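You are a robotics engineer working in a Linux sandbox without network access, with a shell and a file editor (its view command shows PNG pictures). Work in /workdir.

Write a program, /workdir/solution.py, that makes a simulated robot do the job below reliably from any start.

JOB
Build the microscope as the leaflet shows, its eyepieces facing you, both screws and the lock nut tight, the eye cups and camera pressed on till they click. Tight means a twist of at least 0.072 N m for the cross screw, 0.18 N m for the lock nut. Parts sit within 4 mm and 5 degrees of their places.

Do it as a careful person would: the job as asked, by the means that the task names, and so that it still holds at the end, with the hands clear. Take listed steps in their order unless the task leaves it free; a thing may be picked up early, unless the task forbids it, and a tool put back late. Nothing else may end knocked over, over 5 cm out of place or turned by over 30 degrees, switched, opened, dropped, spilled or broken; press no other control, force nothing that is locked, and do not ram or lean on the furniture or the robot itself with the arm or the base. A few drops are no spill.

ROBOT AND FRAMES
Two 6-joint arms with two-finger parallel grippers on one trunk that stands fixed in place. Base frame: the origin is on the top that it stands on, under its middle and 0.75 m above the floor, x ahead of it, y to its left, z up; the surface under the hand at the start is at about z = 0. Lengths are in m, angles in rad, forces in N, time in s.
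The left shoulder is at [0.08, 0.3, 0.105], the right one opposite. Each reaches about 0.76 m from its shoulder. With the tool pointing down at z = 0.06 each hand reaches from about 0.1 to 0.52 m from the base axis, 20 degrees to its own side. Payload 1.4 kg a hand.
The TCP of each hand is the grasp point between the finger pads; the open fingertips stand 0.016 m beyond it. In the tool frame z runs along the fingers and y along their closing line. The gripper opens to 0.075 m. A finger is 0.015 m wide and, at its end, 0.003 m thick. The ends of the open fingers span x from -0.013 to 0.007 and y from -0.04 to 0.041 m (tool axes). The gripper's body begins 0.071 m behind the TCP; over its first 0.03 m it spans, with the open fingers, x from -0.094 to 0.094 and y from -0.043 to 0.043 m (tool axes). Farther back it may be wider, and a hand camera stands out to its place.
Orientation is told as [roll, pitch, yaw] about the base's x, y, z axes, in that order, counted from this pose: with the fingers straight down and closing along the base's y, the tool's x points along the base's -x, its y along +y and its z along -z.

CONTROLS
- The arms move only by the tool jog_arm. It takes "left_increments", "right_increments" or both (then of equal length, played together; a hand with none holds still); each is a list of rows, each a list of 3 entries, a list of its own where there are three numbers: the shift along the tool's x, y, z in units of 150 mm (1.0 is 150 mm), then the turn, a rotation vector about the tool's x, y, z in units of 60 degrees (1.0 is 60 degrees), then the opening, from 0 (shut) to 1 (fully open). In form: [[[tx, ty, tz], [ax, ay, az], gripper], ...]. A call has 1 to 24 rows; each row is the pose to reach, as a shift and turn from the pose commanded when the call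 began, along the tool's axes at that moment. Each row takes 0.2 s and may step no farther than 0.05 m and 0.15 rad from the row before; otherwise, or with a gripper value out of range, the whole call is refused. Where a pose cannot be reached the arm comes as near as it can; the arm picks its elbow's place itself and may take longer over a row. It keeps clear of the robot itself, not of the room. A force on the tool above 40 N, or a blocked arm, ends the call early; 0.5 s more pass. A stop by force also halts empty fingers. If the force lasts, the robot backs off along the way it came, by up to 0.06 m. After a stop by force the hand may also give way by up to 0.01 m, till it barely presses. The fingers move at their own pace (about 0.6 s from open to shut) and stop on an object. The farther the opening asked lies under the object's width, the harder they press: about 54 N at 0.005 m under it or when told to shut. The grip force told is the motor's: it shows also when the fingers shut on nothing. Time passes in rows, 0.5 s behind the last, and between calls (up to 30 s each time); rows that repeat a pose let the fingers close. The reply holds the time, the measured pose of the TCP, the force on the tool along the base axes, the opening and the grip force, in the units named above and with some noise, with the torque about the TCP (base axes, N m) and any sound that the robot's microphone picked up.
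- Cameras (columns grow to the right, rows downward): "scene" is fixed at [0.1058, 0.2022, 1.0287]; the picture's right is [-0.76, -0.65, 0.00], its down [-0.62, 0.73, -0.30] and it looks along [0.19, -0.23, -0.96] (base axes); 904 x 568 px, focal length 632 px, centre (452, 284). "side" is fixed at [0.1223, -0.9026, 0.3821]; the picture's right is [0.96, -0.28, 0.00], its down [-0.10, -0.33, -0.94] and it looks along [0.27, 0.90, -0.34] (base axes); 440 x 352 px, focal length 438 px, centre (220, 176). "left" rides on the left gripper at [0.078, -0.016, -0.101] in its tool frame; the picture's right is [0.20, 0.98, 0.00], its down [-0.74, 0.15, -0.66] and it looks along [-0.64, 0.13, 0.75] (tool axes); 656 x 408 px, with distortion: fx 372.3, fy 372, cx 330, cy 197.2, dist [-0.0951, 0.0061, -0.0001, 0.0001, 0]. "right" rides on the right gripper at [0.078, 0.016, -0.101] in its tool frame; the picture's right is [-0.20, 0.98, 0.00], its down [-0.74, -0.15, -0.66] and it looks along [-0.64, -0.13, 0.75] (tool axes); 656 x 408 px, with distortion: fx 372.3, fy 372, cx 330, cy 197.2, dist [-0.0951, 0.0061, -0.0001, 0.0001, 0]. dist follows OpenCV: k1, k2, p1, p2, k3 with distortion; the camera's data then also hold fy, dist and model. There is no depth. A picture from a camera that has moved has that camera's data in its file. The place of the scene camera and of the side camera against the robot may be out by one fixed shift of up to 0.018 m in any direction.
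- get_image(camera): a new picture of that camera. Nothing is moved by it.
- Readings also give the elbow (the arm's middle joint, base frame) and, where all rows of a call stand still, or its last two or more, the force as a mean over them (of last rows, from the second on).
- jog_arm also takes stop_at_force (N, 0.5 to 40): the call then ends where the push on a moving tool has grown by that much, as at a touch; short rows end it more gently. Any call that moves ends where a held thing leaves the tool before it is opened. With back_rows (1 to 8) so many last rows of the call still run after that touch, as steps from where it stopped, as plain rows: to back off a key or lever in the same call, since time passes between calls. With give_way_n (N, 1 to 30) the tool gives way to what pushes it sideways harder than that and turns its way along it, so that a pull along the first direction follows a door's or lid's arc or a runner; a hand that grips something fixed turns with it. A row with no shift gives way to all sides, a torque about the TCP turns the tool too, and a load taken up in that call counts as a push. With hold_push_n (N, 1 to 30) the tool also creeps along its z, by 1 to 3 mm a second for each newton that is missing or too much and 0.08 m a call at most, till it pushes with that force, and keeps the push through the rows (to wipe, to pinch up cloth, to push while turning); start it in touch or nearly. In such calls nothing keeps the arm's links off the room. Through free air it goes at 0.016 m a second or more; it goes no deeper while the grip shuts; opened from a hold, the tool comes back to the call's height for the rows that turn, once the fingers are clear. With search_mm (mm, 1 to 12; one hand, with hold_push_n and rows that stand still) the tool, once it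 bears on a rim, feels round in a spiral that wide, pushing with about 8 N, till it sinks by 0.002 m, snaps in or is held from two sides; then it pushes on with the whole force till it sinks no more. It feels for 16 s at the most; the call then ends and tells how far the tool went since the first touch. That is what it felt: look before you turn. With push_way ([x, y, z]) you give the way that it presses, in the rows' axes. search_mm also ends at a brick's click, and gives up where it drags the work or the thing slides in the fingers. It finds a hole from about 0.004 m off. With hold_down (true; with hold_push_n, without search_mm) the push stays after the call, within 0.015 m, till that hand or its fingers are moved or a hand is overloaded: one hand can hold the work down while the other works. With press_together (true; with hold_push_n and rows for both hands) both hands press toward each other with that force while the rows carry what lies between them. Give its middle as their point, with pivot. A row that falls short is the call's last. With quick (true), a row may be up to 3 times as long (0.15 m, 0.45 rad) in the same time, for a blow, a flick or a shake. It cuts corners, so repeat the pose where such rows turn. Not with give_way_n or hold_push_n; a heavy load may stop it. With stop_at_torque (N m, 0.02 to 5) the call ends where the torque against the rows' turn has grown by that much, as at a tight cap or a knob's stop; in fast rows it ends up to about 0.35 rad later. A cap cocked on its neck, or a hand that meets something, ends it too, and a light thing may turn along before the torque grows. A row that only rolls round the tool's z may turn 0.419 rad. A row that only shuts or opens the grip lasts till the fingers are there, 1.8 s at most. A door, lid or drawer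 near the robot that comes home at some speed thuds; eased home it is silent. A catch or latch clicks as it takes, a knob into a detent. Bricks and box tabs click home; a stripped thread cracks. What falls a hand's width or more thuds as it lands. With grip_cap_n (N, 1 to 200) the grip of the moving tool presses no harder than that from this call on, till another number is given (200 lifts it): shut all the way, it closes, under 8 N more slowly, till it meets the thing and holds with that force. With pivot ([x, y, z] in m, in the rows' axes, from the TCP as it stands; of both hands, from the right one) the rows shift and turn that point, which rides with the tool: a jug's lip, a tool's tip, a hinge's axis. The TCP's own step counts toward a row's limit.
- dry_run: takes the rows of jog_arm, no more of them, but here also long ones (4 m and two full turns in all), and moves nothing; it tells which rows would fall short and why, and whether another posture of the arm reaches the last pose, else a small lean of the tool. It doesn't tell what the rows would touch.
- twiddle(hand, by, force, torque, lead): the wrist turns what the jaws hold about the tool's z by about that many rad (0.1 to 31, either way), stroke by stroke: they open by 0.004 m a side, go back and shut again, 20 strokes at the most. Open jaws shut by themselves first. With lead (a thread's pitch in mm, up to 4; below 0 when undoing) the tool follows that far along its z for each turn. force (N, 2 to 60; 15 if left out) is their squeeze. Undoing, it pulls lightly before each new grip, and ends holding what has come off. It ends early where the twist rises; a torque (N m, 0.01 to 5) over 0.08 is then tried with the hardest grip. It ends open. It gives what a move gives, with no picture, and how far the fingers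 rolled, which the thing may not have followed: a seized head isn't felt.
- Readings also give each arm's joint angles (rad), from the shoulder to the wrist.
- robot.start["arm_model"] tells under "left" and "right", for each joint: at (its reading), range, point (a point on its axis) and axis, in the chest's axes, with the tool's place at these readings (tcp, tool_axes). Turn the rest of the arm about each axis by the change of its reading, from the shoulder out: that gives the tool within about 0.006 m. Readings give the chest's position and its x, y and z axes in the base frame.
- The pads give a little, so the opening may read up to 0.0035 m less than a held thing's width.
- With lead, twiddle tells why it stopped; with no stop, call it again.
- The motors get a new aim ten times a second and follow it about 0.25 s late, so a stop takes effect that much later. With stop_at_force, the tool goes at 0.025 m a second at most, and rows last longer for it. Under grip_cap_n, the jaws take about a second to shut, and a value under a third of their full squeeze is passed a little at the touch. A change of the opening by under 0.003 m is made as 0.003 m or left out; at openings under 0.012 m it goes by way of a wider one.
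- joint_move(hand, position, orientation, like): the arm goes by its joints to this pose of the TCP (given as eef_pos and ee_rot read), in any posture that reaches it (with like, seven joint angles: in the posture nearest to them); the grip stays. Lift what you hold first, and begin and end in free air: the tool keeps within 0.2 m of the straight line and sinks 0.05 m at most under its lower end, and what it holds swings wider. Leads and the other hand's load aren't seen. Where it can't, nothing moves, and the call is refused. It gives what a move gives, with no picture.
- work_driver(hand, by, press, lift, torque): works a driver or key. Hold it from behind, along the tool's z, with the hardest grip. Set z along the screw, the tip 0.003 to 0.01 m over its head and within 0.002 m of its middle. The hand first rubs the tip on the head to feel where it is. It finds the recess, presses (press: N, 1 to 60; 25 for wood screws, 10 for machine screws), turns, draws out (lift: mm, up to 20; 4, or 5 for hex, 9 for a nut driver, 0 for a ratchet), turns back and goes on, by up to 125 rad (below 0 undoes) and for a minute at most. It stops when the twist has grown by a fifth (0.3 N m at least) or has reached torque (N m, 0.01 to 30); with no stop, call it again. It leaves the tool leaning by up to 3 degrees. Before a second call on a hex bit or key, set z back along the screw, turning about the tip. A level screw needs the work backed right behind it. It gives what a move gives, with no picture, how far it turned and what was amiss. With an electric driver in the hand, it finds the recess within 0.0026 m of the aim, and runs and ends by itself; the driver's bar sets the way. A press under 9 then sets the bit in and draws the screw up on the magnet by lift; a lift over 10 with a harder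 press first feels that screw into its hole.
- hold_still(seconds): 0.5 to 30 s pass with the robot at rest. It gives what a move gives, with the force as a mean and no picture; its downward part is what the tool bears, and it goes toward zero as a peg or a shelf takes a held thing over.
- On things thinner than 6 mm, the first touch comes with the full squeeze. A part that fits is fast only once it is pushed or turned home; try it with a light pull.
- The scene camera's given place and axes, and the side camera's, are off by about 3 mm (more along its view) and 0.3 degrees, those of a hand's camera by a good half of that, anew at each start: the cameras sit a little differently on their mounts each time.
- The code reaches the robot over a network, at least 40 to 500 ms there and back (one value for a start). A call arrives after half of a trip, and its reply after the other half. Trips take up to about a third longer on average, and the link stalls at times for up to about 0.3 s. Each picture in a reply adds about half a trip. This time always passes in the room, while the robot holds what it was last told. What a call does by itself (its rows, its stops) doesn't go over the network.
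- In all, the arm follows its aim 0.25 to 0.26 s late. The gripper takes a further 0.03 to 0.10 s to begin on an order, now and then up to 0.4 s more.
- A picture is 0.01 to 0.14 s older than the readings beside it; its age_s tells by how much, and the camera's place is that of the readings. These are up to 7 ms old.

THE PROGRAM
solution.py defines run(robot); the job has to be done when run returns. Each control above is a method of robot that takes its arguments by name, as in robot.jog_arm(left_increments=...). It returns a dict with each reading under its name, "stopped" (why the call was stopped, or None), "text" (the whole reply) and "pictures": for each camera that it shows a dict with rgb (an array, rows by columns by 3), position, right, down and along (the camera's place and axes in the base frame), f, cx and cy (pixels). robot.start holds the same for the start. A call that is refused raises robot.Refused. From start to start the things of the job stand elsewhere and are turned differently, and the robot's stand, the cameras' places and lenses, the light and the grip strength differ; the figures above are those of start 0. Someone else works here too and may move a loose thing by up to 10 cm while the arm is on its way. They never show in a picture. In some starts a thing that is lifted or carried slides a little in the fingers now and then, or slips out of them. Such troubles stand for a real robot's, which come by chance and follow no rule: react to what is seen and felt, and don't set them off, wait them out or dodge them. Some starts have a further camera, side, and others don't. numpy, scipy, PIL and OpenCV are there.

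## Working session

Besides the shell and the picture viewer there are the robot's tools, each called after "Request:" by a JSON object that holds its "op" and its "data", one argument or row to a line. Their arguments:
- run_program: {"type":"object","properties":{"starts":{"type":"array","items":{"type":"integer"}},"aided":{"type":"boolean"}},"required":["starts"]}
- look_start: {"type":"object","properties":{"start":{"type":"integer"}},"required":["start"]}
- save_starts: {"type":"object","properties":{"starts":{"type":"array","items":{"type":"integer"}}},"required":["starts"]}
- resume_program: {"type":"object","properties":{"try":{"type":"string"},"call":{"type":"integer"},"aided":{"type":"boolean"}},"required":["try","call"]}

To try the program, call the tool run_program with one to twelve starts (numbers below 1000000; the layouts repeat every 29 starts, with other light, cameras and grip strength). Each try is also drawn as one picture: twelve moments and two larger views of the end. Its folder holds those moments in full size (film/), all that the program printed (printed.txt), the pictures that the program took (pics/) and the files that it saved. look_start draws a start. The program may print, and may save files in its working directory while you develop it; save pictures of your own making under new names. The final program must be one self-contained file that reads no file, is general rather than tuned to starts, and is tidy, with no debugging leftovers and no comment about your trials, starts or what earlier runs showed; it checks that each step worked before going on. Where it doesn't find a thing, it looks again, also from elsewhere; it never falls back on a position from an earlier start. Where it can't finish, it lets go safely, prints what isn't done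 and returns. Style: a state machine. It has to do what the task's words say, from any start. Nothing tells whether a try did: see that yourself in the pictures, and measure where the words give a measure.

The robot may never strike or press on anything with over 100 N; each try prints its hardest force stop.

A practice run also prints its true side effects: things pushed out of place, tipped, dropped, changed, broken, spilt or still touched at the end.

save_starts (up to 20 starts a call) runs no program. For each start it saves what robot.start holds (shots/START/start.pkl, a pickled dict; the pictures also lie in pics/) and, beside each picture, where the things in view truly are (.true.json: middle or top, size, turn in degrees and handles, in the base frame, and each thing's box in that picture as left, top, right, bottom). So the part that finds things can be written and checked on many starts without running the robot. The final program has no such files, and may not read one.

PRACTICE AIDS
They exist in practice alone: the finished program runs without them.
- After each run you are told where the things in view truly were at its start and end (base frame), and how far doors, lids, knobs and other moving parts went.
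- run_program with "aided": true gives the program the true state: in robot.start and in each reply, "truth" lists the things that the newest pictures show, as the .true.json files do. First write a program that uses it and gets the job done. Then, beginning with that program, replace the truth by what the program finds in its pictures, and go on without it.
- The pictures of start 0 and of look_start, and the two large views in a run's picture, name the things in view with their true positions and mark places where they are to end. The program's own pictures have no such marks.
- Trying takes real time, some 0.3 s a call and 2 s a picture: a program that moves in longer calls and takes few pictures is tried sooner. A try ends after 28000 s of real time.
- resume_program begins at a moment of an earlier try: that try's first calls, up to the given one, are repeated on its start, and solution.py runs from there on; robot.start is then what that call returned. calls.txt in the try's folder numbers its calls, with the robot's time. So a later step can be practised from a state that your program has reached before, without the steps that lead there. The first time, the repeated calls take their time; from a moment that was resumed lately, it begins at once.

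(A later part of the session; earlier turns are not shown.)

```bash
cd /workdir/src; cat a_geom.py b_shape.py c_parts.py
```

```text
import collections
import contextlib
import copy
import functools
import math

import cv2
import numpy as np

MM = 1e-3
DEG = math.pi / 180


# ---------------------------------------------------------------------------------------------
# Poses are 4 x 4 matrices.

def rotation(v):
    return cv2.Rodrigues(np.array(v, float))[0]


def rotvec(R):
    v = np.array([R[2, 1] - R[1, 2], R[0, 2] - R[2, 0], R[1, 0] - R[0, 1]]) / 2
    sine, cosine = np.linalg.norm(v), (R[0, 0] + R[1, 1] + R[2, 2] - 1) / 2
    if sine < 1e-4 and cosine < 0:
        return cv2.Rodrigues(np.array(R[:3, :3]))[0].ravel()
    return v * math.atan2(sine, cosine) / sine if sine > 1e-12 else v


def pose(p=(0, 0, 0), R=None):
    T = np.eye(4)
    T[:3, 3] = p
    if R is not None:
        T[:3, :3] = R
    return T


def shift(x, y, z):
    return pose((x, y, z))


def mm(x, y, z):
    return pose((x * MM, y * MM, z * MM))


def rx(a):
    c, s = math.cos(a), math.sin(a)
    return np.array([[1, 0, 0, 0], [0, c, -s, 0], [0, s, c, 0], [0, 0, 0, 1]])


def ry(a):
    c, s = math.cos(a), math.sin(a)
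    return np.array([[c, 0, s, 0], [0, 1, 0, 0], [-s, 0, c, 0], [0, 0, 0, 1]])


def rz(a):
    c, s = math.cos(a), math.sin(a)
    return np.array([[c, -s, 0, 0], [s, c, 0, 0], [0, 0, 1, 0], [0, 0, 0, 1]])


def inv(T):
    return pose(-T[:3, :3].T @ T[:3, 3], T[:3, :3].T)


def apply(T, points):
    return np.asarray(points) @ T[:3, :3].T + T[:3, 3]


def moved(T, balls):
    """Rows of x, y, z and radius, carried by a pose."""
    return np.hstack([apply(T, balls[:, :3]), balls[:, 3:]])


def nudge(x):
    """The pose made of a shift x[:3] and a rotation vector x[3:]."""
    return pose(x[:3], rotation(x[3:]))


def twist(T):
    """The inverse of nudge."""
    return np.r_[T[:3, 3], rotvec(T)]


def adjoint(T):
    """Carries small motions from the frame T into the frame that T is given in."""
    R, (x, y, z) = T[:3, :3], T[:3, 3]
    A = np.zeros((6, 6))
    A[:3, :3] = A[3:, 3:] = R
    A[:3, 3:] = np.array([[0, -z, y], [z, 0, -x], [-y, x, 0]]) @ R
    return A


def between(A, B, share):
    return A @ nudge(twist(inv(A) @ B) * share)


def unit(v):
    return v / np.maximum(np.linalg.norm(v, axis=-1, keepdims=True), 1e-12)


def norm(v):
    return float(np.linalg.norm(v))


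def wrap(a, period=2 * math.pi):
    return (a + period / 2) % period - period / 2


def yaw_of(T):
    return math.atan2(T[1, 0] - T[0, 1], T[0, 0] + T[1, 1])


def angle_between(a, b):
    return math.atan2(norm(np.cross(a, b)), float(np.dot(a, b)))


def turn_onto(a, b):
    """The least rotation that takes the direction a to the direction b."""
    return pose(R=rotation(unit(np.cross(a, b)) * angle_between(a, b)))


def about(point, T):
    """The rotation T carried out about a point."""
    return pose(point) @ T @ pose(-np.asarray(point))


def spread(metres, degrees):
    """A covariance of shifts and turns, from one or three deviations for each."""
    return np.diag(np.r_[np.broadcast_to(metres, 3), np.broadcast_to(degrees, 3) * DEG] ** 2)
from a_geom import *
# ---------------------------------------------------------------------------------------------
# Shapes are made of boxes and tubes.

WOOD, WHITE, BLACK, GREY, STEEL, RED, BLUE, YELLOW, LENS, PAPER, PINE = range(11)
ALBEDO = np.array([(160, 120, 75), (195, 195, 180), (48, 46, 45), (85, 87, 88), (140, 135, 125),
                   (160, 40, 30), (30, 70, 140), (210, 175, 50), (30, 55, 80), (185, 180, 165),
                   (175, 140, 80)], float)
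CORNERS = np.array([(x, y, z) for x in (-1, 1) for y in (-1, 1) for z in (-1, 1)])
WALL_SHADE = np.array([0.74, 0.68, 0.62])


class Solid:
    """A box or a tube along z, perhaps with a hole through it. Sizes are given in millimetres."""

    def __init__(self, colour, z, box=None, d=None, hole=None, bore=None, at=(0, 0), frame=None,
                 bevel=0.0, corner=0.0, weight=1.0, ends=(1, -1)):
        self.colour, self.bevel, self.weight, self.ends = colour, bevel * MM, weight, ends
        self.T = (np.eye(4) if frame is None else frame) @ mm(at[0], at[1], (z[0] + z[1]) / 2)
        self.back = inv(self.T)
        self.height = (z[1] - z[0]) * MM / 2
        self.round = box is None
        self.outer = np.array((d, d) if self.round else box) * MM / 2
        hole = (bore, bore) if bore else hole
        self.inner = None if hole is None else np.array(hole) * MM / 2
        self.corner = self.outer[0] if self.round else corner * MM
        self.counts = {}
        rim = self.outer * (np.c_[np.cos(np.arange(16) * math.pi / 8), np.sin(np.arange(16) * math.pi / 8)] if self.round else CORNERS[::2, :2])
        self.corners = apply(self.T, [(*p, z) for p in rim for z in (-self.height, self.height)])

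    def count(self, key, value):
        return self.counts.setdefault(key, int(round(value)))

    def span(self, o, d, half):
        """Where rays enter and leave the endless prism with these half sizes."""
        if self.round:
            a, b = np.maximum(d[:, 0] ** 2 + d[:, 1] ** 2, 1e-12), d[:, :2] @ o[:2]
            square = b * b - a * (o[:2] @ o[:2] - half[0] ** 2)
            root, met = np.sqrt(np.abs(square)), square > 0
            near, far = (-b - root) / a, (-b + root) / a
        else:
            t0, t1 = (-half - o[:2]) / d[:, :2], (half - o[:2]) / d[:, :2]
            near, far = np.minimum(t0, t1), np.maximum(t0, t1)
            near, far = np.maximum(near[:, 0], near[:, 1]), np.minimum(far[:, 0], far[:, 1])
            met = near < far
        return np.where(met, near, np.inf), np.where(met, far, -np.inf)

    def hit(self, eye, rays):
        """The depth at which rays meet the solid, and the face: 0 an end, 1 or 2 a wall, 5 or 6 inside."""
        o, d = apply(self.back, eye), rays @ self.T[:3, :3] + 1e-12
        enter, leave = self.span(o, d, self.outer)
        z0, z1 = (-self.height - o[2]) / d[:, 2], (self.height - o[2]) / d[:, 2]
        cap = np.minimum(z0, z1)
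        t, far = np.maximum(enter, cap), np.minimum(leave, np.maximum(z0, z1))
        face, half = (enter > cap).astype(int), self.outer
        if self.inner is not None:
            enter, leave = self.span(o, d, self.inner)
            inside = (t > enter) & (t < leave)
            t, face = np.where(inside, leave, t), np.where(inside, 5, face)
            half = np.where(inside[:, None], self.inner, self.outer)
        t = np.where((t < far) & (t > 0), t, np.inf)
        if not self.round:
            p = np.abs(o[:2] + d[:, :2] * np.minimum(t, 9)[:, None])
            if self.corner > 2 * MM:
                over = np.maximum(p - self.outer + self.corner, 0)
                t = np.where((face == 0) & (np.hypot(over[:, 0], over[:, 1]) > self.corner), np.inf, t)
            p = p / half
            face = face + ((face > 0) & (p[:, 1] > p[:, 0]))
        return t, face

    def distance(self, points):
        """The distance from points to the solid; below 0 inside."""
        p = np.abs(apply(self.back, points))
        z = p[:, 2] - self.height
        if self.round:
            r = np.hypot(p[:, 0], p[:, 1])
            side = r - self.corner if self.inner is None else np.maximum(r - self.corner, self.inner[0] - r)
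        else:
            x, y = (p[:, :2] - self.outer + self.corner).T
            side = np.hypot(np.maximum(x, 0), np.maximum(y, 0)) + np.minimum(np.maximum(x, y), 0) - self.corner
        return np.hypot(np.maximum(side, 0), np.maximum(z, 0)) + np.minimum(np.maximum(side, z), 0)

    def skin(self, step):
        """Points over the outer walls and the ends."""
        P = self.rim(self.outer, self.corner, step, "skin")[0]
        zs = np.linspace(-self.height, self.height, int(2 * self.height / step) + 2)
        return apply(self.T, [(*p, z) for p in P for z in zs] + [(0, 0, zs[0]), (0, 0, zs[-1])])

    def rim(self, half, corner, step, key):
        """Points and outward normals round a rounded rectangle."""
        points, normals, core = [], [], half - corner
        for k, n in enumerate(np.array([(1.0, 0), (0, 1), (-1, 0), (0, -1)])):
            t = np.array([-n[1], n[0]])
            length = abs(core @ t)
            m = self.count((key, k % 2), 2 * length / step)
            points += [n * abs(half @ n) + t * length * ((2 * i + 1) / m - 1) for i in range(m)]
            normals += [n] * m
            m = self.count(key, max(1.57 * corner / step, 3) if self.round or corner > 2 * MM else 0)
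            for a in (k + (np.arange(m) + 0.5) / max(m, 1)) * math.pi / 2:
                normals.append(np.array([math.cos(a), math.sin(a)]))
                points.append(core * np.sign(n + t) + normals[-1] * corner)
        return np.array(points), np.array(normals)

    def edges(self, step):
        """Rows of a point, the normals of its two faces and the bevel, along the sharp edges."""
        rims = [(self.outer, self.corner, 1)]
        if self.inner is not None:
            rims.append((self.inner, self.inner[0] if self.round else 0.0, -1))
        rows = []
        for half, corner, sign in rims:
            P, N = self.rim(half, corner, step, sign)
            one = np.ones((len(P), 1))
            for up in self.ends:
                rows.append(np.hstack([P, up * self.height * one, sign * N, 0 * one, 0 * N, up * one,
                                       self.bevel * (sign > 0) * one]))
        if not self.round:
            m = self.count("z", max(2 * self.height / step, 1))
            rows.append([[sx * self.outer[0], sy * self.outer[1], self.height * ((2 * i + 1) / m - 1),
                          sx, 0, 0, 0, sy, 0, max(self.corner, self.bevel)]
                         for sx in (1, -1) for sy in (1, -1) for i in range(m)])
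        rows, R = np.vstack(rows), self.T[:3, :3]
        return np.hstack([apply(self.T, rows[:, :3]), rows[:, 3:6] @ R.T, rows[:, 6:9] @ R.T, rows[:, 9:]])

    def limbs(self, eye, step):
        """Points and tangents of the two lines along which a tube's wall turns away from the eye."""
        o, r, length = apply(self.back, eye), self.corner, max(self.height - self.bevel, 0)
        m = self.count("z", 2 * length / step)
        spread = math.acos(r / max(math.hypot(o[0], o[1]), 1.001 * r))
        a = np.repeat(math.atan2(o[1], o[0]) + np.array([spread, -spread]), m)
        z = np.tile(length * ((2 * np.arange(m) + 1) / max(m, 1) - 1), 2)
        return apply(self.T, np.c_[r * np.cos(a), r * np.sin(a), z]), np.tile(self.T[:3, 2], (2 * m, 1))


class Shape:
    """A rigid body made of solids, with samples every step millimetres along edges that may look blur millimetres off."""

    def __init__(self, solids, step=1.5, blur=0.35):
        self.solids, self.step, self.blur = solids, step * MM, blur * MM
        rows = [solid.edges(self.step) for solid in solids]
        self.owner = np.repeat(np.arange(len(solids)), [len(r) for r in rows])
        self.rows = np.vstack(rows)
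        corners = np.vstack([solid.corners for solid in solids])
        self.low, self.high = corners.min(0), corners.max(0)
        self.centre = (self.low + self.high) / 2
        self.radius = np.linalg.norm(corners - self.centre, axis=1).max()

    def distance(self, points):
        return np.min([solid.distance(points) for solid in self.solids], 0)

    def outline(self, eye):
        """Edge points, tangents, owning solids and weights as seen from eye."""
        P, n1, n2, bevel = self.rows[:, :3], self.rows[:, 3:6], self.rows[:, 6:9], self.rows[:, 9:]
        view, tangent = unit(eye - P), np.cross(n1, n2)
        front1, front2 = (n1 * view).sum(1) > 0, (n2 * view).sum(1) > 0
        crease = front1 & front2
        out = unit(np.cross(tangent, view))
        out *= np.sign((out * (n1 + n2)).sum(1))[:, None]
        out[crease] = unit(n1 + n2)[crease]
        weight = (front1 | front2) * np.where(crease, np.where(bevel[:, 0] > 2.5 * MM, 0.0, 0.7), 1.0)
        pieces = [(P + bevel * (out - n1 - n2), tangent, self.owner, weight)]
        for i, solid in enumerate(self.solids):
            if solid.round:
                P, tangent = solid.limbs(eye, self.step)
                pieces.append((P, tangent, np.full(len(P), i), np.ones(len(P))))
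        P, tangent, owner, weight = (np.concatenate(x) for x in zip(*pieces))
        return P, tangent, owner, weight * np.array([solid.weight for solid in self.solids])[owner]


def cast(bodies, rays):
    """What camera rays meet first of the (shape, pose in the camera) pairs.

    Gives the depth, and rows of body, solid, face and colour."""
    depth, what = np.full(len(rays), np.inf), np.tile([-1, -1, 0, WOOD], (len(rays), 1))
    length = np.linalg.norm(rays, axis=1)
    for k, (shape, T) in enumerate(bodies):
        c = apply(T, shape.centre)
        near = np.flatnonzero(c @ c - (rays @ c / length) ** 2 < (shape.radius + MM) ** 2)
        if len(near) == 0:
            continue
        eye, local = inv(T)[:3, 3], rays[near] @ T[:3, :3]
        for i, solid in enumerate(shape.solids):
            t, face = solid.hit(eye, local)
            front = t < depth[near] - 1e-5
            j = near[front]
            depth[j], what[j] = t[front], (k, i, 0, solid.colour)
            what[j, 2] = face[front]
    return depth, what
from b_shape import *
# ---------------------------------------------------------------------------------------------
# The kit. Each part stands on its z = 0; its front is toward -y.

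UP = np.array([0.0, 0, 1])
DOWN = np.diag([-1.0, 1, -1, 1])
LEANS = (0, 10, 20, 27, 33, 39, 45, 51, 57, 64, 72)


class Grip:
    """The tool's pose in a part's frame, and the width between the pads."""

    def __init__(self, T, width, cost, lean):
        self.T, self.width, self.cost, self.lean = T, width, cost, lean


def pinch(point, headings, width, cost=0.0, spots=((-1, 6),), leans=LEANS, frame=np.eye(4)):
    """Grips that close on a point of a part. A heading is the way the fingers lean; they close across it.

    A spot is the place (x, z) on the pads, in the tool frame, that meets the point."""
    return [Grip(frame @ mm(*point) @ rz(heading * DEG) @ ry(-lean * DEG) @ DOWN @ rz(flip) @ mm(-x, 0, -z),
                 width * MM, cost + 0.01 * z, lean)
            for heading in headings for lean in leans for flip in (0, math.pi) for x, z in spots]


class Kind:
    """A kind of thing: its shape, how many turns leave it alike (0: all), its mass and its grips.

    gap is how near the fingers may come to other things when they take it. They shut on a soft part only by squash."""

    def __init__(self, name, solids, folds, mass=0.0, grips=(), step=1.5, squash=0.0, rests=(np.eye(4),), gap=0.8, blur=0.35):
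        self.name, self.shape, self.folds, self.mass, self.gap = name, Shape(solids, step, blur), folds, mass, gap * MM
        self.grips, self.squash, self.rests, self.colour = list(grips), squash * MM, rests, solids[0].colour
        self.colours = [2 * solid.colour + side for solid in solids[:2] for side in (0, 1)]
        self.turns = [rz(2 * math.pi * k / (folds or 24)) for k in range(folds or 24)]
        self.skin = np.vstack([solid.skin(6 * self.shape.step) for solid in solids])
        self.sizes = np.array([0.12 if self.colour in (STEEL, PINE) else 0.55, 2.0]) * self.shape.radius


def dots(z, d, x, y=0):
    """A pair of dark holes in a face."""
    return [Solid(BLACK, (z - 1, z + 0.05), d=d, at=(s * x, y), weight=3, ends=(1,)) for s in (1, -1)]


def sleeve(colour, height):
    return Solid(colour, (0, height), box=(36, 32), hole=(24.5, 20.5), bevel=0.6)


SIDES, ENDS, ROUND = (90, -90), (0, 180), range(0, 360, 30)
TIPS = ((0, 12), (4, 12.5), (-3, 12.5))
CORNERS_OF_PADS = ((0, 13), (4, 13.5), (-3, 13.5))
LYING = mm(0, 0, 2.5) @ ry(83.5 * DEG)
OCULAR = mm(0, -43.5, 52) @ rx(45 * DEG)

BASE = Kind("base", [
    Solid(WHITE, (2.7, 18), box=(160, 200), corner=10.5, bevel=1.1),
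    Solid(WHITE, (18, 21), d=69.5, bore=60.4, at=(0, -30), weight=0.5),
    Solid(WHITE, (18, 21), box=(91, 47), hole=(84.4, 40.3), at=(0, 60), weight=0.5), *dots(18, 4.2, 32, 60),
    *(Solid(GREY, (18, 28.8), d=5, at=(x, -6), bevel=1) for x in (46, -46))], 1, 1.0, step=2.5)
DISC = Kind("stage disc", [Solid(BLACK, (0, 7), d=60, bevel=0.5), Solid(BLACK, (2, 3), d=60.1, ends=(1,))], 0, 0.03,
            pinch((0, 0, 5.5), [0], 60, spots=((0, 13.7), (4, 14), (-3, 14))))
CLIP = Kind("stage clip", [
    Solid(STEEL, (0, 17), d=12, bevel=0.4), Solid(BLACK, (16, 17.05), d=4.8, weight=2, ends=(1,)),
    Solid(STEEL, (7.4, 8.2), box=(29, 8.1), at=(19.5, 0), ends=(1,))], 1, 0.01,
    pinch((0, 0, 11), ENDS, 12, spots=((0, 9),)) + pinch((0, 0, 14), ROUND, 12, 0.3, TIPS[:1]), step=1)
COLUMN = Kind("column", [
    Solid(STEEL, (0, 8), box=(84, 40), bevel=0.3, ends=(1,)), Solid(STEEL, (8, 165.5), box=(24, 20), bevel=0.4),
    Solid(STEEL, (165.5, 178.6), d=7.5, bevel=0.8), *dots(8, 5.2, 32)], 2, 0.4,
    [g for z, cost in ((150, 1.2), (115, 0.9), (80, 0.2), (50, 0))
     for g in pinch((0, 0, z), [0], 20, cost) + pinch((0, 0, z), [90], 24, cost)], step=2)
SCREW = Kind("screw", [Solid(STEEL, (0, 15), d=5, bevel=0.6), Solid(STEEL, (15, 18.9), d=8.6, bevel=0.9)], 0, 0.004,
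             pinch((0, 0, 16.7), [0], 8.6, spots=CORNERS_OF_PADS, leans=LEANS + (83.5, 95, 105, 115, 125, 135))
             + pinch((9.4, 0, 3.2), [90], 19, 2.0, ((0, 13.8), (5, 14.2), (-4, 14.2)), frame=inv(LYING)),
             step=0.8, rests=[LYING], gap=-0.3, blur=0.9)
LONG = Kind("long spacer", [sleeve(BLACK, 70)], 2, 0.06,
            [g for ahead in (0, -8) for g in pinch((ahead, 0, 60), [0], 32) + pinch((0, ahead, 60), [90], 36)])
LAMP = Kind("ring lamp", [
    sleeve(GREY, 20), Solid(GREY, (0, 13.5), box=(22, 32), at=(0, -31.5), bevel=0.5),
    Solid(GREY, (0, 16), d=90, bore=56, at=(0, -90), bevel=0.5),
    Solid(YELLOW, (15, 16.1), d=78, bore=68, at=(0, -90), weight=0.6)], 1, 0.15,
    [g for y in (-4, -10) for g in pinch((0, y, 13), SIDES, 36, spots=((0, 9),), leans=LEANS + (16, 24))]
    + [g for x in (36.5, -36.5) for g in pinch((x, -90, 10), SIDES, 17, 1.0, ((0, 10),))]
    + pinch((0, -126.5, 10), ENDS, 17, 1.5, ((0, 10),)), step=2)
SHORT = Kind("short spacer", [sleeve(RED, 20)], 2, 0.02,
             [g for ahead in (0, -8) for point, heading, width in (((ahead, 0, 13), 0, 32), ((0, ahead, 13), 90, 36))
              for g in pinch(point, [heading], width, spots=((-1, 9),))])
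FOCUS = Kind("focus arm", [
    sleeve(WHITE, 50), Solid(WHITE, (0, 46), box=(38, 39), at=(0, -36.7), bevel=3),
    Solid(WHITE, (0, 15.8), d=64, bore=51, at=(0, -90), bevel=0.5),
    *(Solid(BLACK, (18.8, 33), d=32.4, frame=mm(0, -36.8, 24.3) @ ry(a * DEG), bevel=1) for a in SIDES)], 1, 0.25,
    pinch((0, -37, 27), SIDES, 66, spots=((-1, 4),)) + pinch((0, -2, 38), SIDES, 36, 0.2))
NUT = Kind("lock nut", [Solid(BLACK, (0, 17), d=32.3, bevel=1)], 0, 0.02, pinch((0, 0, 9), [0], 32, spots=((0, 11),)))
BARREL = Kind("zoom barrel", [
    Solid(BLACK, (0, 43.7), d=49.3, bevel=1), Solid(WHITE, (43.7, 56), d=58.3, bevel=0.5),
    Solid(BLACK, (56, 74.2), d=58.6, bevel=0.3), Solid(WHITE, (74.2, 91.5), d=58.3, bevel=2),
    Solid(STEEL, (91.5, 101.8), d=35.8, bevel=1), Solid(LENS, (101, 101.9), d=23.7, ends=(1,))], 0, 0.3,
    pinch((0, 0, 78), [0], 58))
HEAD = Kind("binocular head", [
    Solid(WHITE, (0, 37.8), box=(56.5, 52.5), at=(0, 6.5), bevel=2), Solid(STEEL, (37.8, 47.7), d=20, at=(0, 14.5), bevel=1),
    Solid(WHITE, (-48, -28), box=(92, 27), frame=OCULAR, bevel=2), Solid(WHITE, (0, 18), box=(56.4, 20), at=(0, -23.5), bevel=1),
    *(Solid(BLACK, (-28, 0), d=28.2, bore=23.6, at=(x, 0), frame=OCULAR, bevel=0.3) for x in (31, -31))], 1, 0.25,
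    pinch((0, 18, 27), SIDES, 56) + pinch((0, 14.5, 43.5), ROUND, 20, 0.5, TIPS[:1])
    + [g for x in (31, -31) for g in pinch((x, 0, -14), ROUND, 28.2, 1.0, leans=(0, 20, 39, 57, 75, 90), frame=OCULAR)])
EYEPIECE = Kind("eyepiece", [
    Solid(STEEL, (0, 20), d=23, bevel=0.6), Solid(BLACK, (20, 44.3), d=27.6, bevel=1.2),
    Solid(YELLOW, (25.2, 27.8), d=27.9, weight=0.5), Solid(LENS, (43, 44.5), d=18, ends=(1,))], 0, 0.03,
    pinch((0, 0, 34), [0], 27.6))
CUP = Kind("eye cup", [Solid(BLUE, (0, 16), d=34, bore=27.7, bevel=1), Solid(BLUE, (10, 12), d=28.6, bore=19.6)], 0, 0.01,
           pinch((0, 0, 9), [0], 34, spots=((0, 10),)), squash=2.7, blur=0.6)
TUBE = Kind("camera tube", [Solid(STEEL, (0, 33.7), d=30, bevel=1), Solid(BLACK, (33.7, 41), d=21.6, bevel=1)], 0, 0.04,
            pinch((0, 0, 23), [0], 30))
CAMERA = Kind("camera", [
    Solid(BLUE, (0, 8), d=32), Solid(BLUE, (8, 44.5), box=(40.6, 40.6), bevel=2),
    Solid(BLACK, (43, 44.6), box=(15.8, 5.7), weight=2, ends=(1,))], 2, 0.05, pinch((0, 0, 30), (0, 90), 40))

BLOCK = Kind("wooden block", [Solid(PINE, (0, 11.3), box=(64, 24), bevel=0.4), *dots(11.3, 4.9, 18)], 2)
LEAFLET = Kind("leaflet", [Solid(PAPER, (0, 297), box=(2, 420), frame=ry(30 * DEG)),
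                           Solid(PAPER, (0, 1.5), box=(150, 420), at=(80, 0), weight=0)], 1, step=6)
STAND = Shape([Solid(BLACK, (0, 40), d=120), Solid(BLACK, (0, 900), d=50)], 50)
TRUNK = Shape([Solid(BLACK, (100, 1100), d=240, at=(-100, 0))], 50)
ARM_FOOT = Shape([Solid(BLACK, (0, 22), box=(80, 204)), Solid(BLACK, (0, 150), d=110)], 50)


class Thread:
    """A thread's travel and pitch, the twist that shows it is tight, the squeeze, and the fingertips' height on its head."""

    def __init__(self, travel, pitch, twist, squeeze, over):
        self.travel, self.pitch, self.twist, self.squeeze, self.over = travel * MM, pitch * MM, twist, squeeze, over * MM


class Step:
    """A part's place on another one, how deep it goes into or over it, and how far short the hand may let go.

    A part that spins is free to turn in its seat."""

    def __init__(self, name, kind, carrier, seat, depth, short=0.0, thread=None, clicks=False, spins=False):
        self.name, self.kind, self.carrier, self.seat = name, kind, carrier, seat
        self.depth, self.short, self.thread, self.clicks, self.spins = depth * MM, short * MM, thread, clicks, spins
        self.highest = thread.travel + 4 * MM if thread else 3.5 * MM if clicks else 2.2 * MM
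        self.play = spread(0.25 * MM, np.array([0.3, 0.3, 4 if spins else 0.7 if kind.folds else 0.1]))

    def offset(self, thing):
        """How far a thing on the carrier is off its place."""
        return min((twist(inv(self.seat @ turn) @ thing.local) for turn in self.kind.turns), key=lambda x: abs(x[5]))

    def seat_in_belief(self, thing):
        thing.measure(thing.parent, -self.offset(thing) * (1, 1, 1, 1, 1, bool(self.kind.folds)), self.play)
        thing.play = self.play


SWING = math.atan2(24, 46)
STEPS = [
    Step("stage disc", DISC, "base", mm(0, -30, 18), 3, short=1.5),
    Step("left clip", CLIP, "base", mm(-46, -6, 18) @ rz(-SWING), 11, spins=True),
    Step("right clip", CLIP, "base", mm(46, -6, 18) @ rz(math.pi + SWING), 11, spins=True),
    Step("column", COLUMN, "base", mm(0, 60, 18), 3),
    Step("left screw", SCREW, "base", mm(-32, 60, 11), 15, 7.5, Thread(5, 0.8, 0.08, 55, -1.6)),
    Step("right screw", SCREW, "base", mm(32, 60, 11), 15, 7.5, Thread(5, 0.8, 0.08, 55, -1.6)),
    Step("long spacer", LONG, "column", mm(0, 0, 8), 157.5),
    Step("ring lamp", LAMP, "column", mm(0, 0, 78), 87.5),
    Step("short spacer", SHORT, "column", mm(0, 0, 98), 67.5),
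    Step("focus arm", FOCUS, "column", mm(0, 0, 118), 47.5),
    Step("lock nut", NUT, "column", mm(0, 0, 168), 10.6, 9, Thread(9, 1.25, 0.2, 30, 4)),
    Step("zoom barrel", BARREL, "focus arm", mm(0, -90, -28), 44),
    Step("binocular head", HEAD, "zoom barrel", mm(0, 0, 91.7), 10, spins=True),
    Step("left eyepiece", EYEPIECE, "binocular head", OCULAR @ mm(-31, 0, -20), 20),
    Step("right eyepiece", EYEPIECE, "binocular head", OCULAR @ mm(31, 0, -20), 20),
    Step("left eye cup", CUP, "binocular head", OCULAR @ mm(-31, 0, 16), 8, clicks=True),
    Step("right eye cup", CUP, "binocular head", OCULAR @ mm(31, 0, 16), 8, clicks=True),
    Step("camera tube", TUBE, "binocular head", mm(0, 14.5, 37.8), 10),
    Step("camera", CAMERA, "binocular head", mm(0, 14.5, 71.5), 7.5, clicks=True, spins=True),
]
```

```bash
cd /workdir/src; cat d_picture.py e_kin.py f_belief.py
```

```text
from c_parts import *
# ---------------------------------------------------------------------------------------------
# Pictures, and how a shape's edges are matched to them.


def camera_pose(data):
    u, _, v = np.linalg.svd(np.array([data["right"], data["down"], data["along"]], float).T)
    return pose(data["position"], u @ v)


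class Picture:
    def __init__(self, data):
        self.rgb = np.asarray(data["rgb"])
        self.f = np.array([data["f"], data.get("fy", data["f"])], float)
        self.c = np.array([data["cx"], data["cy"]], float) - 0.5
        self.k = np.zeros(2) if data.get("dist") is None else np.array(data["dist"][:2], float)
        self.image = cv2.GaussianBlur(self.rgb.astype(np.float32), (0, 0), 0.7)
        self.planes = np.dstack([self.image, 130 * np.log((self.image[..., 2] + 10) / (self.image[..., 0] + 10))])
        self.free = np.zeros(self.rgb.shape[:2], np.uint8)
        self.free[2:-2, 2:-2] = 1
        self.slopes = {}

    def project(self, P):
        x = P[..., :2] / np.maximum(P[..., 2:], 1e-3)
        r = np.minimum((x * x).sum(-1, keepdims=True), 2.5)
        return x * (1 + self.k[0] * r + self.k[1] * r * r) * self.f + self.c

    def rays(self, uv):
        x = bent = (np.asarray(uv, float) - self.c) / self.f
        for _ in range(5 if self.k.any() else 0):
            r = (x * x).sum(-1, keepdims=True)
            x = bent / (1 + self.k[0] * r + self.k[1] * r * r)
        return np.concatenate([x, np.ones_like(x[..., :1])], -1)

    def sample(self, image, uv, how=cv2.INTER_LINEAR):
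        uv = np.asarray(uv, np.float32)
        if uv.ndim == 2:
            pieces = [self.sample(image, uv[None, k:k + 30000], how)[0] for k in range(0, len(uv), 30000)]
            return np.concatenate(pieces) if pieces else image[0, :0]
        return cv2.remap(image, uv[..., 0], uv[..., 1], how)

    def shows(self, uv):
        return self.sample(self.free, uv, cv2.INTER_NEAREST) > 0

    def cover(self, points, margin, mask):
        """Clears the hull of these points (camera frame) in a mask."""
        points = points[points[:, 2] > 0.01]
        if len(points) > 2:
            hull = cv2.convexHull(np.round(self.project(points)).clip(-9999, 9999).astype(np.int32))
            cv2.fillConvexPoly(mask, hull, 0)
            cv2.polylines(mask, [hull], True, 0, 2 * margin)

    def cover_balls(self, balls):
        balls = balls[(balls[:, 2] > 0.03) & (np.hypot(balls[:, 0], balls[:, 1]) < 1.5 * balls[:, 2])]
        for uv, (_, _, z, radius) in zip(self.project(balls[:, :3]), balls):
            cv2.circle(self.free, (int(uv[0]), int(uv[1])), int((radius + 7 * MM) * self.f[0] / z + 1), 0, -1)

    def may_show(self, centre, radius):
        reach = (self.c + 40) / self.f * 1.12 * centre[2] + 1.5 * radius
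        return centre[2] > 0 and bool((np.abs(centre[:2]) < reach).all())

    def gradients(self, scale):
        if scale not in self.slopes:
            image = cv2.GaussianBlur(self.planes, (0, 0), 0.6 * scale)
            gain = self.free[..., None] * (1 + scale / 3) / 8 / (image[..., :3].mean(-1, keepdims=True) + 40)
            self.slopes[scale] = [cv2.Sobel(image, -1, *d) * gain.astype(np.float32) for d in ((1, 0), (0, 1))]
        return self.slopes[scale]


class Edges:
    """The samples of one body's edges that a picture should show."""

    def __init__(self, picture, bodies, k):
        shape, T = bodies[k]
        P, tangent, owner, weight = shape.outline(inv(T)[:3, 3])
        seen = apply(T, P)
        uv = picture.project(seen)
        along = (picture.project(seen + 1e-4 * tangent @ T[:3, :3].T) - uv) / 1e-4
        weight = weight * np.minimum(np.linalg.norm(along, axis=1) * shape.step / 3, 1.0)
        j = np.flatnonzero((weight > 0) & (seen[:, 2] > 0.02) & picture.shows(uv))
        normal = unit(along[j])[:, ::-1] * [1, -1]
        depth, what = cast(bodies, picture.rays(np.vstack([uv[j] - normal, uv[j] + normal])))
        depth, what, z = np.minimum(depth, 9).reshape(2, -1), what.reshape(2, -1, 4), seen[j, 2]
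        slack = 3 * MM + 5 * z / picture.f[0]
        own = (what[..., 0] == k) & (what[..., 1] == owner[j]) & (np.abs(depth - z) < slack)
        alike = (what[0][:, [0, 2, 3]] == what[1][:, [0, 2, 3]]).all(1) & (np.abs(depth[0] - depth[1]) < slack)
        keep = own.any(0) & (depth.min(0) > z - slack) & ~alike
        self.index = j[keep]
        self.P, self.uv, self.normal = P[self.index], uv[self.index], normal[keep]
        colour = what[:, keep, 3]
        look = ALBEDO[colour] * np.where(what[:, keep, 2:3] > 0, WALL_SHADE, 1.0)
        self.signed = (np.linalg.norm(look[1] - look[0], axis=1) > 45) & (colour != STEEL).all(0)
        self.step = unit(look[1] - look[0])
        self.tint = ((colour[0] == WOOD) & (colour[1] == STEEL)) * 1.0 - ((colour[1] == WOOD) & (colour[0] == STEEL))
        self.coarse = np.clip(shape.blur * picture.f[0] / z[keep], 1.0, 3.0)
        self.plain = np.where(colour[0] != colour[1], 1.0, np.where(self.signed, 0.5, 0.25))
        self.weight = weight[self.index] * np.where(self.signed | (colour[0] != colour[1]), 1.0, 0.4)

    def follow(self, picture, T):
        self.uv = picture.project(apply(T, self.P))

    def strength(self, slope, rows=slice(None)):
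        """How well the slopes (samples, places, planes) across the samples suit the edges expected.

        Steel on wood is told by its tint, which shadows leave alone."""
        size, tint = np.sqrt((slope[..., :3] ** 2).sum(-1)), self.tint[rows, None]
        agree = (slope[..., :3] * self.step[rows, None]).sum(-1) / (size + 1e-6)
        size = size * np.where(self.signed[rows, None], np.clip(0.6 + 0.8 * agree, 0.15, 1.0), 1.0)
        return np.maximum(size, 1.5 * tint * slope[..., 3])

    def match(self, picture, reach):
        """Offsets in pixels, along the normals, to the likeliest edges, and the trust in each."""
        half = int(4 * reach.max() + 4)
        u = np.arange(-half, half + 1) * 0.5
        line = self.uv[:, None] + u[None, :, None] * self.normal[:, None]
        aside = self.normal[:, None, ::-1] * [1, -1]
        profile = sum(picture.sample(picture.planes, line + k * aside) for k in (-1, 0, 1)) / 3
        slope = self.strength(profile[:, 2:] - profile[:, :-2])
        peak = (slope[:, 1:-1] >= slope[:, :-2]) & (slope[:, 1:-1] > slope[:, 2:]) & picture.shows(line[:, 2:-2])
        contrast = slope[:, 1:-1] / (profile[:, 2:-2, :3].mean(-1) + 40)
        k = np.argmax(peak * contrast / (contrast + 0.12) * np.exp(-0.5 * (u[2:-2] / reach[:, None]) ** 2), 1)
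        i = np.arange(len(k))
        a, b, c = slope[i, k], slope[i, k + 1], slope[i, k + 2]
        offset = u[k + 2] + 0.5 * np.clip((a - c) / (2 * (a - 2 * b + c) - 1e-9), -1, 1)
        return offset, peak[i, k] * contrast[i, k] ** 2 / (contrast[i, k] ** 2 + 0.06 ** 2)

    def scores(self, picture, shifts, scale, most=160):
        """How well the samples lie on edges under each of these shifts in the picture."""
        total = np.cumsum(self.weight)
        rows = np.unique(np.searchsorted(total, (np.arange(most) + 0.5) / most * total[-1]))
        at, n = self.uv[rows, None] + shifts, self.normal[rows, None]
        gx, gy = (picture.sample(g, at) for g in picture.gradients(scale))
        across = self.strength(gx * n[..., :1] + gy * n[..., 1:], rows)
        across = np.maximum(across - np.linalg.norm((gx * n[..., 1:] - gy * n[..., :1])[..., :3], axis=-1), 0)
        return (across / (across + 0.08)).mean(0)

    def jacobian(self, picture, T):
        """How the samples move along their normals as the body shifts and turns in its own axes."""
        seen = apply(T, self.P)
        g = np.stack([((picture.project(seen + d) - self.uv) * self.normal).sum(1) for d in np.eye(3) * 1e-5], 1)
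        g = g @ T[:3, :3] / 1e-5
        return np.hstack([g, np.cross(self.P, g)])


class Fit:
    """A body's pose in a camera, fitted to a picture's edges under a prior covariance."""

    def __init__(self, picture, bodies, prior):
        self.picture, self.bodies, self.prior = picture, bodies, prior
        self.shape, self.guess = bodies[0]
        self.quality, self.misfit, self.x = 0.0, 0.0, np.zeros(6)
        self.edges = Edges(picture, bodies, 0)
        self.amount = self.edges.weight.sum()

    def solve(self):
        results = [self.refine(x, reach) for x, reach in self.candidates()]
        self.quality, self.misfit, self.x, self.H, self.b = max(results, key=lambda r: r[0] - 0.004 * r[1])
        self.T = self.guess @ nudge(self.x)
        return self

    def candidates(self):
        """Searches the prior for starting points: by shifts in the picture and by its widest other mode."""
        edges, picture, prior = self.edges, self.picture, self.prior
        J = edges.jacobian(picture, self.guess)
        bend = (J.T * edges.weight) @ J / self.amount
        if np.trace(bend @ prior) < 1.0:
            return [(self.x, 2.0)]
        middle = edges.P.mean(0)
        moved = np.array([apply(self.guess @ nudge(d), middle) for d in np.eye(7, 6) * 1e-5])
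        A = (picture.project(moved[:6]) - picture.project(moved[6])).T / 1e-5
        S = A @ prior @ A.T + 0.25 * np.eye(2)
        K = prior @ A.T @ np.linalg.inv(S)
        root = np.linalg.cholesky(prior - K @ A @ prior + 1e-12 * np.eye(6))
        size, modes = np.linalg.eigh(root.T @ bend @ root)
        width = np.minimum(3.5 * np.sqrt(np.diag(S)), 70)
        scale = 1 if width.max() < 14 else 2 if width.max() < 36 else 3
        shifts = np.stack(np.meshgrid(*(np.arange(-(w // scale), w // scale + 1) * scale for w in width)), -1)
        shifts = shifts.reshape(-1, 2)
        cost = (shifts @ np.linalg.inv(S) * shifts).sum(1)
        shifts, cost = shifts[cost < 14], cost[cost < 14]
        count = min(int(3 * math.sqrt(size[-1]) / (1.2 * scale)), 5)
        found = []
        for amount in np.arange(-count, count + 1) * 3 / (count + 0.5):
            x = root @ modes[:, -1] * amount
            edges.follow(picture, self.guess @ nudge(x))
            score = edges.scores(picture, shifts, scale) - 0.003 * (cost + amount ** 2)
            found.append((score.max(), x + K @ shifts[score.argmax()]))
        found.sort(key=lambda f: -f[0])
        return [(x, 1.5 + scale + min(math.sqrt(size[-2]), 3)) for _, x in found[:2]]

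    def refine(self, x, reach):
        picture, firmness = self.picture, np.linalg.inv(self.prior + 1e-12 * np.eye(6))
        for i, r in enumerate(np.geomspace(reach, 1.1, 3 if reach <= 2 else 5)):
            T = self.guess @ nudge(x)
            edges = self.edges if reach <= 2 else Edges(picture, [(self.shape, T)] + self.bodies[1:], 0) if i % 3 == 0 else edges
            if edges.weight.sum() < 0.3 * self.amount:
                return 0.0, 0.0, x, np.zeros((6, 6)), np.zeros(6)
            edges.follow(picture, T)
            r = r * edges.coarse
            offset, trust = edges.match(picture, r)
            J, step = edges.jacobian(picture, T), np.zeros(6)
            for _ in range(3):
                weight = trust * edges.weight * 2.5 / r ** 2 / (1 + (2 * (offset - J @ step) / r) ** 2) ** 2
                H, b = (J.T * weight) @ J, (J.T * weight) @ (offset + J @ x)
                step = np.linalg.solve(H + firmness, b) - x
            x = x + step
        hits, counts = trust * (np.abs(offset - J @ step) < r), edges.weight * edges.plain
        return hits @ counts / counts.sum(), x @ firmness @ x, x, H, b

    def information(self):
        """The fit as a measurement, no finer than the models and the lens are."""
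        centre = self.shape.centre
        error = 0.1 * MM + 0.12 * norm(apply(self.T, centre)) / self.picture.f[0]
        A = adjoint(pose(centre))
        damping = np.linalg.inv(np.eye(6) + self.H @ A @ spread(error, error / self.shape.radius / DEG) @ A.T)
        return damping @ self.H, damping @ self.b
from d_picture import *
# ---------------------------------------------------------------------------------------------
# The arms' kinematics. Joints: azimuth, shoulder, elbow, wrist pitch, wrist yaw, roll.

HANDS = ("right", "left")
OTHER = {"right": "left", "left": "right"}
ROOT = {"right": np.array([0.06, -0.3, 0.105]), "left": np.array([0.06, 0.3, 0.105])}
UPPER_ARM, FOREARM, WRIST, HAND, HAND_OFFSET, SHOULDER_OFFSET = 0.264, 0.2522, 0.0739, 0.1666, 0.044, 0.02
ELBOW_BEND = 0.2402
JOINT_LOW = np.array([-2.3, -1.0, 0.45, -1.5359, -1.5359, -2.0595])
JOINT_HIGH = np.array([2.3, 2.0595, 2.75, 1.5359, 1.5359, 2.0595])
MOUNT = {"right": nudge([0.0777, 0.0161, -0.101, -0.5147, -0.633, 1.690])}
MOUNT["left"] = np.diag([1, -1, 1, 1]) @ MOUNT["right"] @ np.diag([-1, 1, 1, 1])


def links(hand, q):
    """The frames of the turret, upper arm, forearm, wrist link, hand and tool."""
    turret = pose(ROOT[hand]) @ rz(q[0])
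    upper = turret @ shift(SHOULDER_OFFSET, 0, 0) @ ry(q[1])
    fore = upper @ shift(0, 0, UPPER_ARM) @ ry(q[2] - ELBOW_BEND)
    wrist = fore @ shift(0, 0, FOREARM) @ ry(q[3] + ELBOW_BEND)
    palm = wrist @ shift(0, 0, WRIST) @ rx(-q[4])
    return turret, upper, fore, wrist, palm, palm @ rz(q[5]) @ shift(HAND_OFFSET, 0, HAND)


def forward(hand, q):
    return links(hand, q)[5]


def joint_motions(hand, q):
    """The tool's small motion, in its own axes, for a turn of each joint."""
    frames = links(hand, q)
    back = inv(frames[5])
    axes = ((0, 5, 1), (1, 4, 1), (2, 4, 1), (3, 4, 1), (4, 3, -1), (4, 5, 1))
    return np.stack([sign * adjoint(back @ frames[link])[:, axis] for link, axis, sign in axes], 1)


def wrist_place(hand, T):
    return T[:3, 3] - HAND * T[:3, 2] - HAND_OFFSET * T[:3, 0] - ROOT[hand]


def wrist_azimuth(hand, T):
    return math.atan2(*wrist_place(hand, T)[1::-1])


def inverse(hand, T):
    """The joint angles for a tool pose, or None where it is too far."""
    x, y, z = wrist_place(hand, T)
    azimuth = math.atan2(y, x)
    local = rz(-azimuth) @ T
    yaw = math.asin(max(-1.0, min(1.0, local[1, 2])))
    pitch = wrap(math.atan2(local[0, 2], local[2, 2]) - 2.5) + 2.5
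    r, h = math.hypot(x, y) - SHOULDER_OFFSET - WRIST * math.sin(pitch), z - WRIST * math.cos(pitch)
    cosine = (r * r + h * h - UPPER_ARM ** 2 - FOREARM ** 2) / (2 * UPPER_ARM * FOREARM)
    if abs(cosine) > 1:
        return None
    bend = math.acos(cosine)
    shoulder = math.atan2(r, h) - math.atan2(FOREARM * math.sin(bend), UPPER_ARM + FOREARM * cosine)
    rolled = rx(yaw) @ ry(-pitch) @ local
    elbow = bend + ELBOW_BEND
    return np.array([azimuth, shoulder, elbow, pitch - shoulder - elbow, yaw, math.atan2(rolled[1, 0], rolled[0, 0])])


def joint_room(q):
    """How far the joints are from their nearest limit."""
    return -1.0 if q is None else float(min((q - JOINT_LOW).min(), (JOINT_HIGH - q).min()))


def told_pose(reply, hand):
    roll, pitch, yaw = reply[hand + "_ee_rot"]
    return pose(reply[hand + "_eef_pos"]) @ rz(yaw) @ ry(pitch) @ rx(roll) @ DOWN


def finger_hulls(hand, opening):
    """Convex pieces of the gripper that the hand's camera sees, in the tool frame."""
    tip = [(7.5, 0, 16), (7.5, 2.5, 16), (-6, 0, 17), (-6, 2.5, 17), (7.5, 6.3, -10), (7.5, 0.5, -10), (-24, 0, -10)]
    blade = [(7.5, 6.3, -10), (7.5, 0.5, -10), (-24, 0, -10), (-60, 0, -52), (7, 3, -52), (6.5, 24, -49),
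             (6, 24.2, -59), (6, 24, -75), (6, 3, -75), (-60, 0, -75)]
    rack = [(x, y, z) for x in (6.5, -8) for y in (24, -35) for z in (-59.5, -80)]
    rail = [(x, y, z) for x in (3, -45) for y in (-52, 52) for z in (-67, -85)]
    side = -1 if hand == "right" else 1
    pieces = [(np.array(piece) * MM + [0, opening / 2, 0]) * [1, s, 1] for piece in (tip, blade) for s in (1, -1)]
    return pieces + [(np.array(rack) * MM + [0, opening / 2, 0]) * [1, side, 1], np.array(rail) * MM]


def grid(xs, ys, zs):
    return np.stack(np.meshgrid(xs, ys, zs), -1).reshape(-1, 3)


def finger_points():
    """Points over the finger on the side of +y, its inner face at y = 0."""
    points = []
    for z in (16, 12, 7, 1, -6, -14, -23, -32, -41, -50, -59):
        back, thick = np.interp(-z, (-16, 58), (-6, -94)), np.interp(-z, (-16, 50), (3, 24))
        xs = np.linspace(7, back, max(int((7 - back) / (5 if z > -10 else 9)), 2) + 1)
        points += [(x, 0, z) for x in xs] + [(x, thick, z) for x in xs]
    return np.array(points) * MM


def hand_balls(hand, opening):
    """Rows of x, y, z and radius for the two fingers, then for the rest of the hand, in the tool frame."""
    finger = np.c_[FINGER + (0, opening / 2, 0), np.maximum(-FINGER[:, 2], 0) * 0.03]
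    return np.vstack([finger, finger * (1, -1, 1, 1), PALM[hand]])


def palm_balls(hand):
    """Rows of x, y, z and radius that cover the gripper's body and its camera, in the tool frame."""
    side = 1 if hand == "right" else -1
    rail = [(*p, 10) for p in grid(np.linspace(-84, -3, 7), np.linspace(-43, 43, 7), (-69, -80))]
    motor = [(-44, 0, z, 36) for z in (-105, -130, -155)]
    camera = [(x, 16 * side, z, r) for x, z, r in ((78, -101, 17), (85, -109, 17), (58, -110, 11), (42, -112, 11), (26, -112, 11), (10, -112, 11))]
    return np.array(rail + motor + camera) * MM


def arm_balls(frames):
    """Rows of x, y, z and radius that cover the upper arm, the forearm and the wrist."""
    _, upper, fore, wrist, palm, _ = frames
    places = np.array([T[:3, 3] for T in (upper, fore, wrist, palm)])
    return np.c_[np.vstack([ARM_SHARES @ places, apply(palm, (-0.065, 0, 0))]), ARM_RADII]


FINGER = finger_points()
PALM = {hand: palm_balls(hand) for hand in HANDS}
ARM_SHARES = np.array([np.roll((1 - s, s, 0, 0), k) for k, n in enumerate((5, 6, 2)) for s in np.arange(1, n + 1) / n])
ARM_RADII = np.array([0.055] * 11 + [0.045] * 3)
from e_kin import *
# ---------------------------------------------------------------------------------------------
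# What is believed: one Kalman filter over the errors of the arms, the cameras and the parts.


class Belief:
    def __init__(self):
        self.P, self.members = np.zeros((0, 0)), []

    def enter(self, member, covariance):
        n = len(self.P)
        self.P = np.pad(self.P, (0, 6))
        self.P[n:, n:] = covariance
        self.members.append(member)
        return slice(n, n + 6)

    def observe(self, J, H, b):
        """Takes in a measurement of J times the error, given as information H and b."""
        PJ = self.P @ J.T
        gain = np.linalg.inv(np.eye(len(H)) + H @ J @ PJ)
        error = PJ @ gain @ b
        self.P -= PJ @ gain @ H @ PJ.T
        self.P = (self.P + self.P.T) / 2
        for member in self.members:
            member.correct(error[member.slot])


class Numbers:
    """Six uncertain numbers."""

    def __init__(self, belief, values, deviations):
        self.x = np.array(values, float)
        self.slot = belief.enter(self, np.diag(np.square(deviations)))

    def correct(self, error):
        self.x += error


class Frame:
    """An uncertain pose, fixed to a parent or (with none) to the table."""

    def __init__(self, belief, parent, T, covariance):
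        self.belief, self.parent, self.local = belief, parent, T
        self.slot = belief.enter(self, covariance)

    def correct(self, error):
        self.local = self.local @ nudge(error)

    @property
    def T(self):
        return self.local if self.parent is None else self.parent.T @ self.local

    def sensitivity(self):
        """How the pose moves, in its own axes, with the filter's errors."""
        if self.parent is None:
            J = np.zeros((6, len(self.belief.P)))
        else:
            J = adjoint(inv(self.local)) @ self.parent.sensitivity()
        J[:, self.slot] += np.eye(6)
        return J

    def against(self, other):
        """The pose in the frame of other, and its sensitivity."""
        if other is None:
            return self.T, self.sensitivity()
        T = inv(other.T) @ self.T
        return T, self.sensitivity() - adjoint(inv(T)) @ other.sensitivity()

    def doubt(self, other=None):
        J = self.against(other)[1]
        return J @ self.belief.P @ J.T

    def attach(self, parent):
        self.local, J = self.against(parent)
        self.parent, P = parent, self.belief.P
        P[self.slot] = J @ P
        P[:, self.slot] = P @ J.T

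    def loosen(self, covariance):
        self.belief.P[self.slot, self.slot] += covariance

    def reset(self, parent, T, covariance):
        self.parent, self.local, P = parent, T, self.belief.P
        P[self.slot] = P[:, self.slot] = 0
        self.loosen(covariance)

    def measure(self, other, error, covariance, axes=np.eye(6)):
        """Takes in that the pose against other is off by error, along these of its own axes."""
        H = np.linalg.inv(covariance)
        self.belief.observe(axes @ self.against(other)[1], H, H @ error)


class Tool(Frame):
    """Where a hand truly is. Its own pose is the part of the error that changes with the posture."""

    PLAY = 0.12 * DEG

    def __init__(self, belief, hand, q):
        self.hand, self.q, self.width, self.load, self.slack = hand, q, 75 * MM, 0.0, 0.0
        self.root = Frame(belief, None, pose(ROOT[hand]), spread(4 * MM, 0.7))
        self.offsets = Numbers(belief, np.zeros(6), np.array([0.7, 0.7, 0.7, 2, 2, 2.5]) * DEG)
        self.give = Numbers(belief, np.array([0, 0.03, 0.02, 0.4, 0.55, 0.6]) * DEG,
                            np.array([0.01, 0.04, 0.06, 0.25, 0.3, 0.3]) * DEG)
        super().__init__(belief, None, np.eye(4), self.wobble())
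        self.camera = Frame(belief, self, MOUNT[hand], spread(1.5 * MM, 0.25))

    def wobble(self, degrees=(0.05, 0.04, 0.04, 0.08, 0.09, 0.08), metres=0.2 * MM):
        J = joint_motions(self.hand, self.q) * degrees * DEG
        return J @ J.T + spread(metres, 0.0)

    def torques(self, q):
        """What the weights turn the joints with."""
        torques = np.zeros(6)
        _, upper, fore, wrist, palm, tool = links(self.hand, q)
        masses = ((1.47, upper, (0, 0, 0.13), 2), (0.98, fore, (0, 0, 0.13), 3), (0.47, wrist, (0, 0, 0.04), 4),
                  (0.4, palm, (0, 0, 0), 5), (0.7, tool, (-0.035, 0, -0.087), 6), (self.load, tool, (0, 0, 0), 6))
        places = np.array([T[:3, 3] for T in (upper, upper, fore, wrist, palm, palm)])
        axes = np.array([(0, 0, 1), upper[:3, 1], fore[:3, 1], wrist[:3, 1], -palm[:3, 0], palm[:3, 2]])
        for mass, T, centre, n in masses:
            lever = apply(T, centre) - places[:n]
            torques[:n] += 9.81 * mass * (lever[:, 0] * axes[:n, 1] - lever[:, 1] * axes[:n, 0])
        return torques

    def sag(self, q):
        """How far the links lie off their motors, by weight and by the play in the gears."""
        torques = self.torques(q)
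        return self.give.x * torques + self.PLAY * np.tanh(torques / 0.1) + (self.slack, 0, 0, 0, 0, 0)

    def true_joints(self, q):
        return q + self.offsets.x + self.sag(q)

    def at(self, q):
        return self.root.T @ pose(-ROOT[self.hand]) @ forward(self.hand, self.true_joints(q)) @ self.local

    def frames(self, q):
        """About where the links are at these readings."""
        place = self.root.local @ pose(-ROOT[self.hand])
        return [place @ T for T in links(self.hand, q + self.offsets.x + self.droop)]

    def balls(self, q, opening):
        frames = self.frames(q)
        return np.vstack([moved(frames[5], hand_balls(self.hand, opening)), arm_balls(frames)])

    def rough_joints(self, T):
        """About the readings at which the hand has this pose, or None."""
        q = inverse(self.hand, pose(ROOT[self.hand]) @ inv(self.root.local) @ T)
        return None if q is None else q - self.offsets.x - self.droop

    def joints_for(self, T):
        q = self.rough_joints(T @ inv(self.local))
        return None if q is None else q + self.droop - self.sag(q)

    @property
    def droop(self):
        return self.give.x * (0, 4, 4, 0.5, 0, 0) + self.PLAY * np.array([0, 1, 1, 1, 0, 0])

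    @property
    def T(self):
        return self.at(self.q)

    def sensitivity(self):
        J = adjoint(inv(self.T) @ self.root.T) @ self.root.sensitivity()
        J[:, self.offsets.slot] = joint_motions(self.hand, self.true_joints(self.q))
        J[:, self.give.slot] = J[:, self.offsets.slot] * self.torques(self.q)
        J[:, self.slot] = np.eye(6)
        return J

    def read(self, T, swing=0.0):
        """Takes a new reading of the pose. swing is the first joint's last clear turn, where that is known."""
        q = inverse(self.hand, T)
        if q is None:
            return
        swing = swing or q[0] - self.q[0]
        kept, P = math.exp(-norm(q - self.q) / 0.5), self.belief.P
        self.q, self.local = q, nudge(kept * twist(self.local))
        slack, self.slack = self.slack, float(np.clip(self.slack - swing, -self.PLAY, self.PLAY))
        P[self.slot] *= kept
        P[:, self.slot] *= kept
        self.loosen((1 - kept ** 2) * self.wobble() + self.wobble(np.eye(6)[0] * 0.2 * abs(slack - self.slack) / DEG, 0))
```

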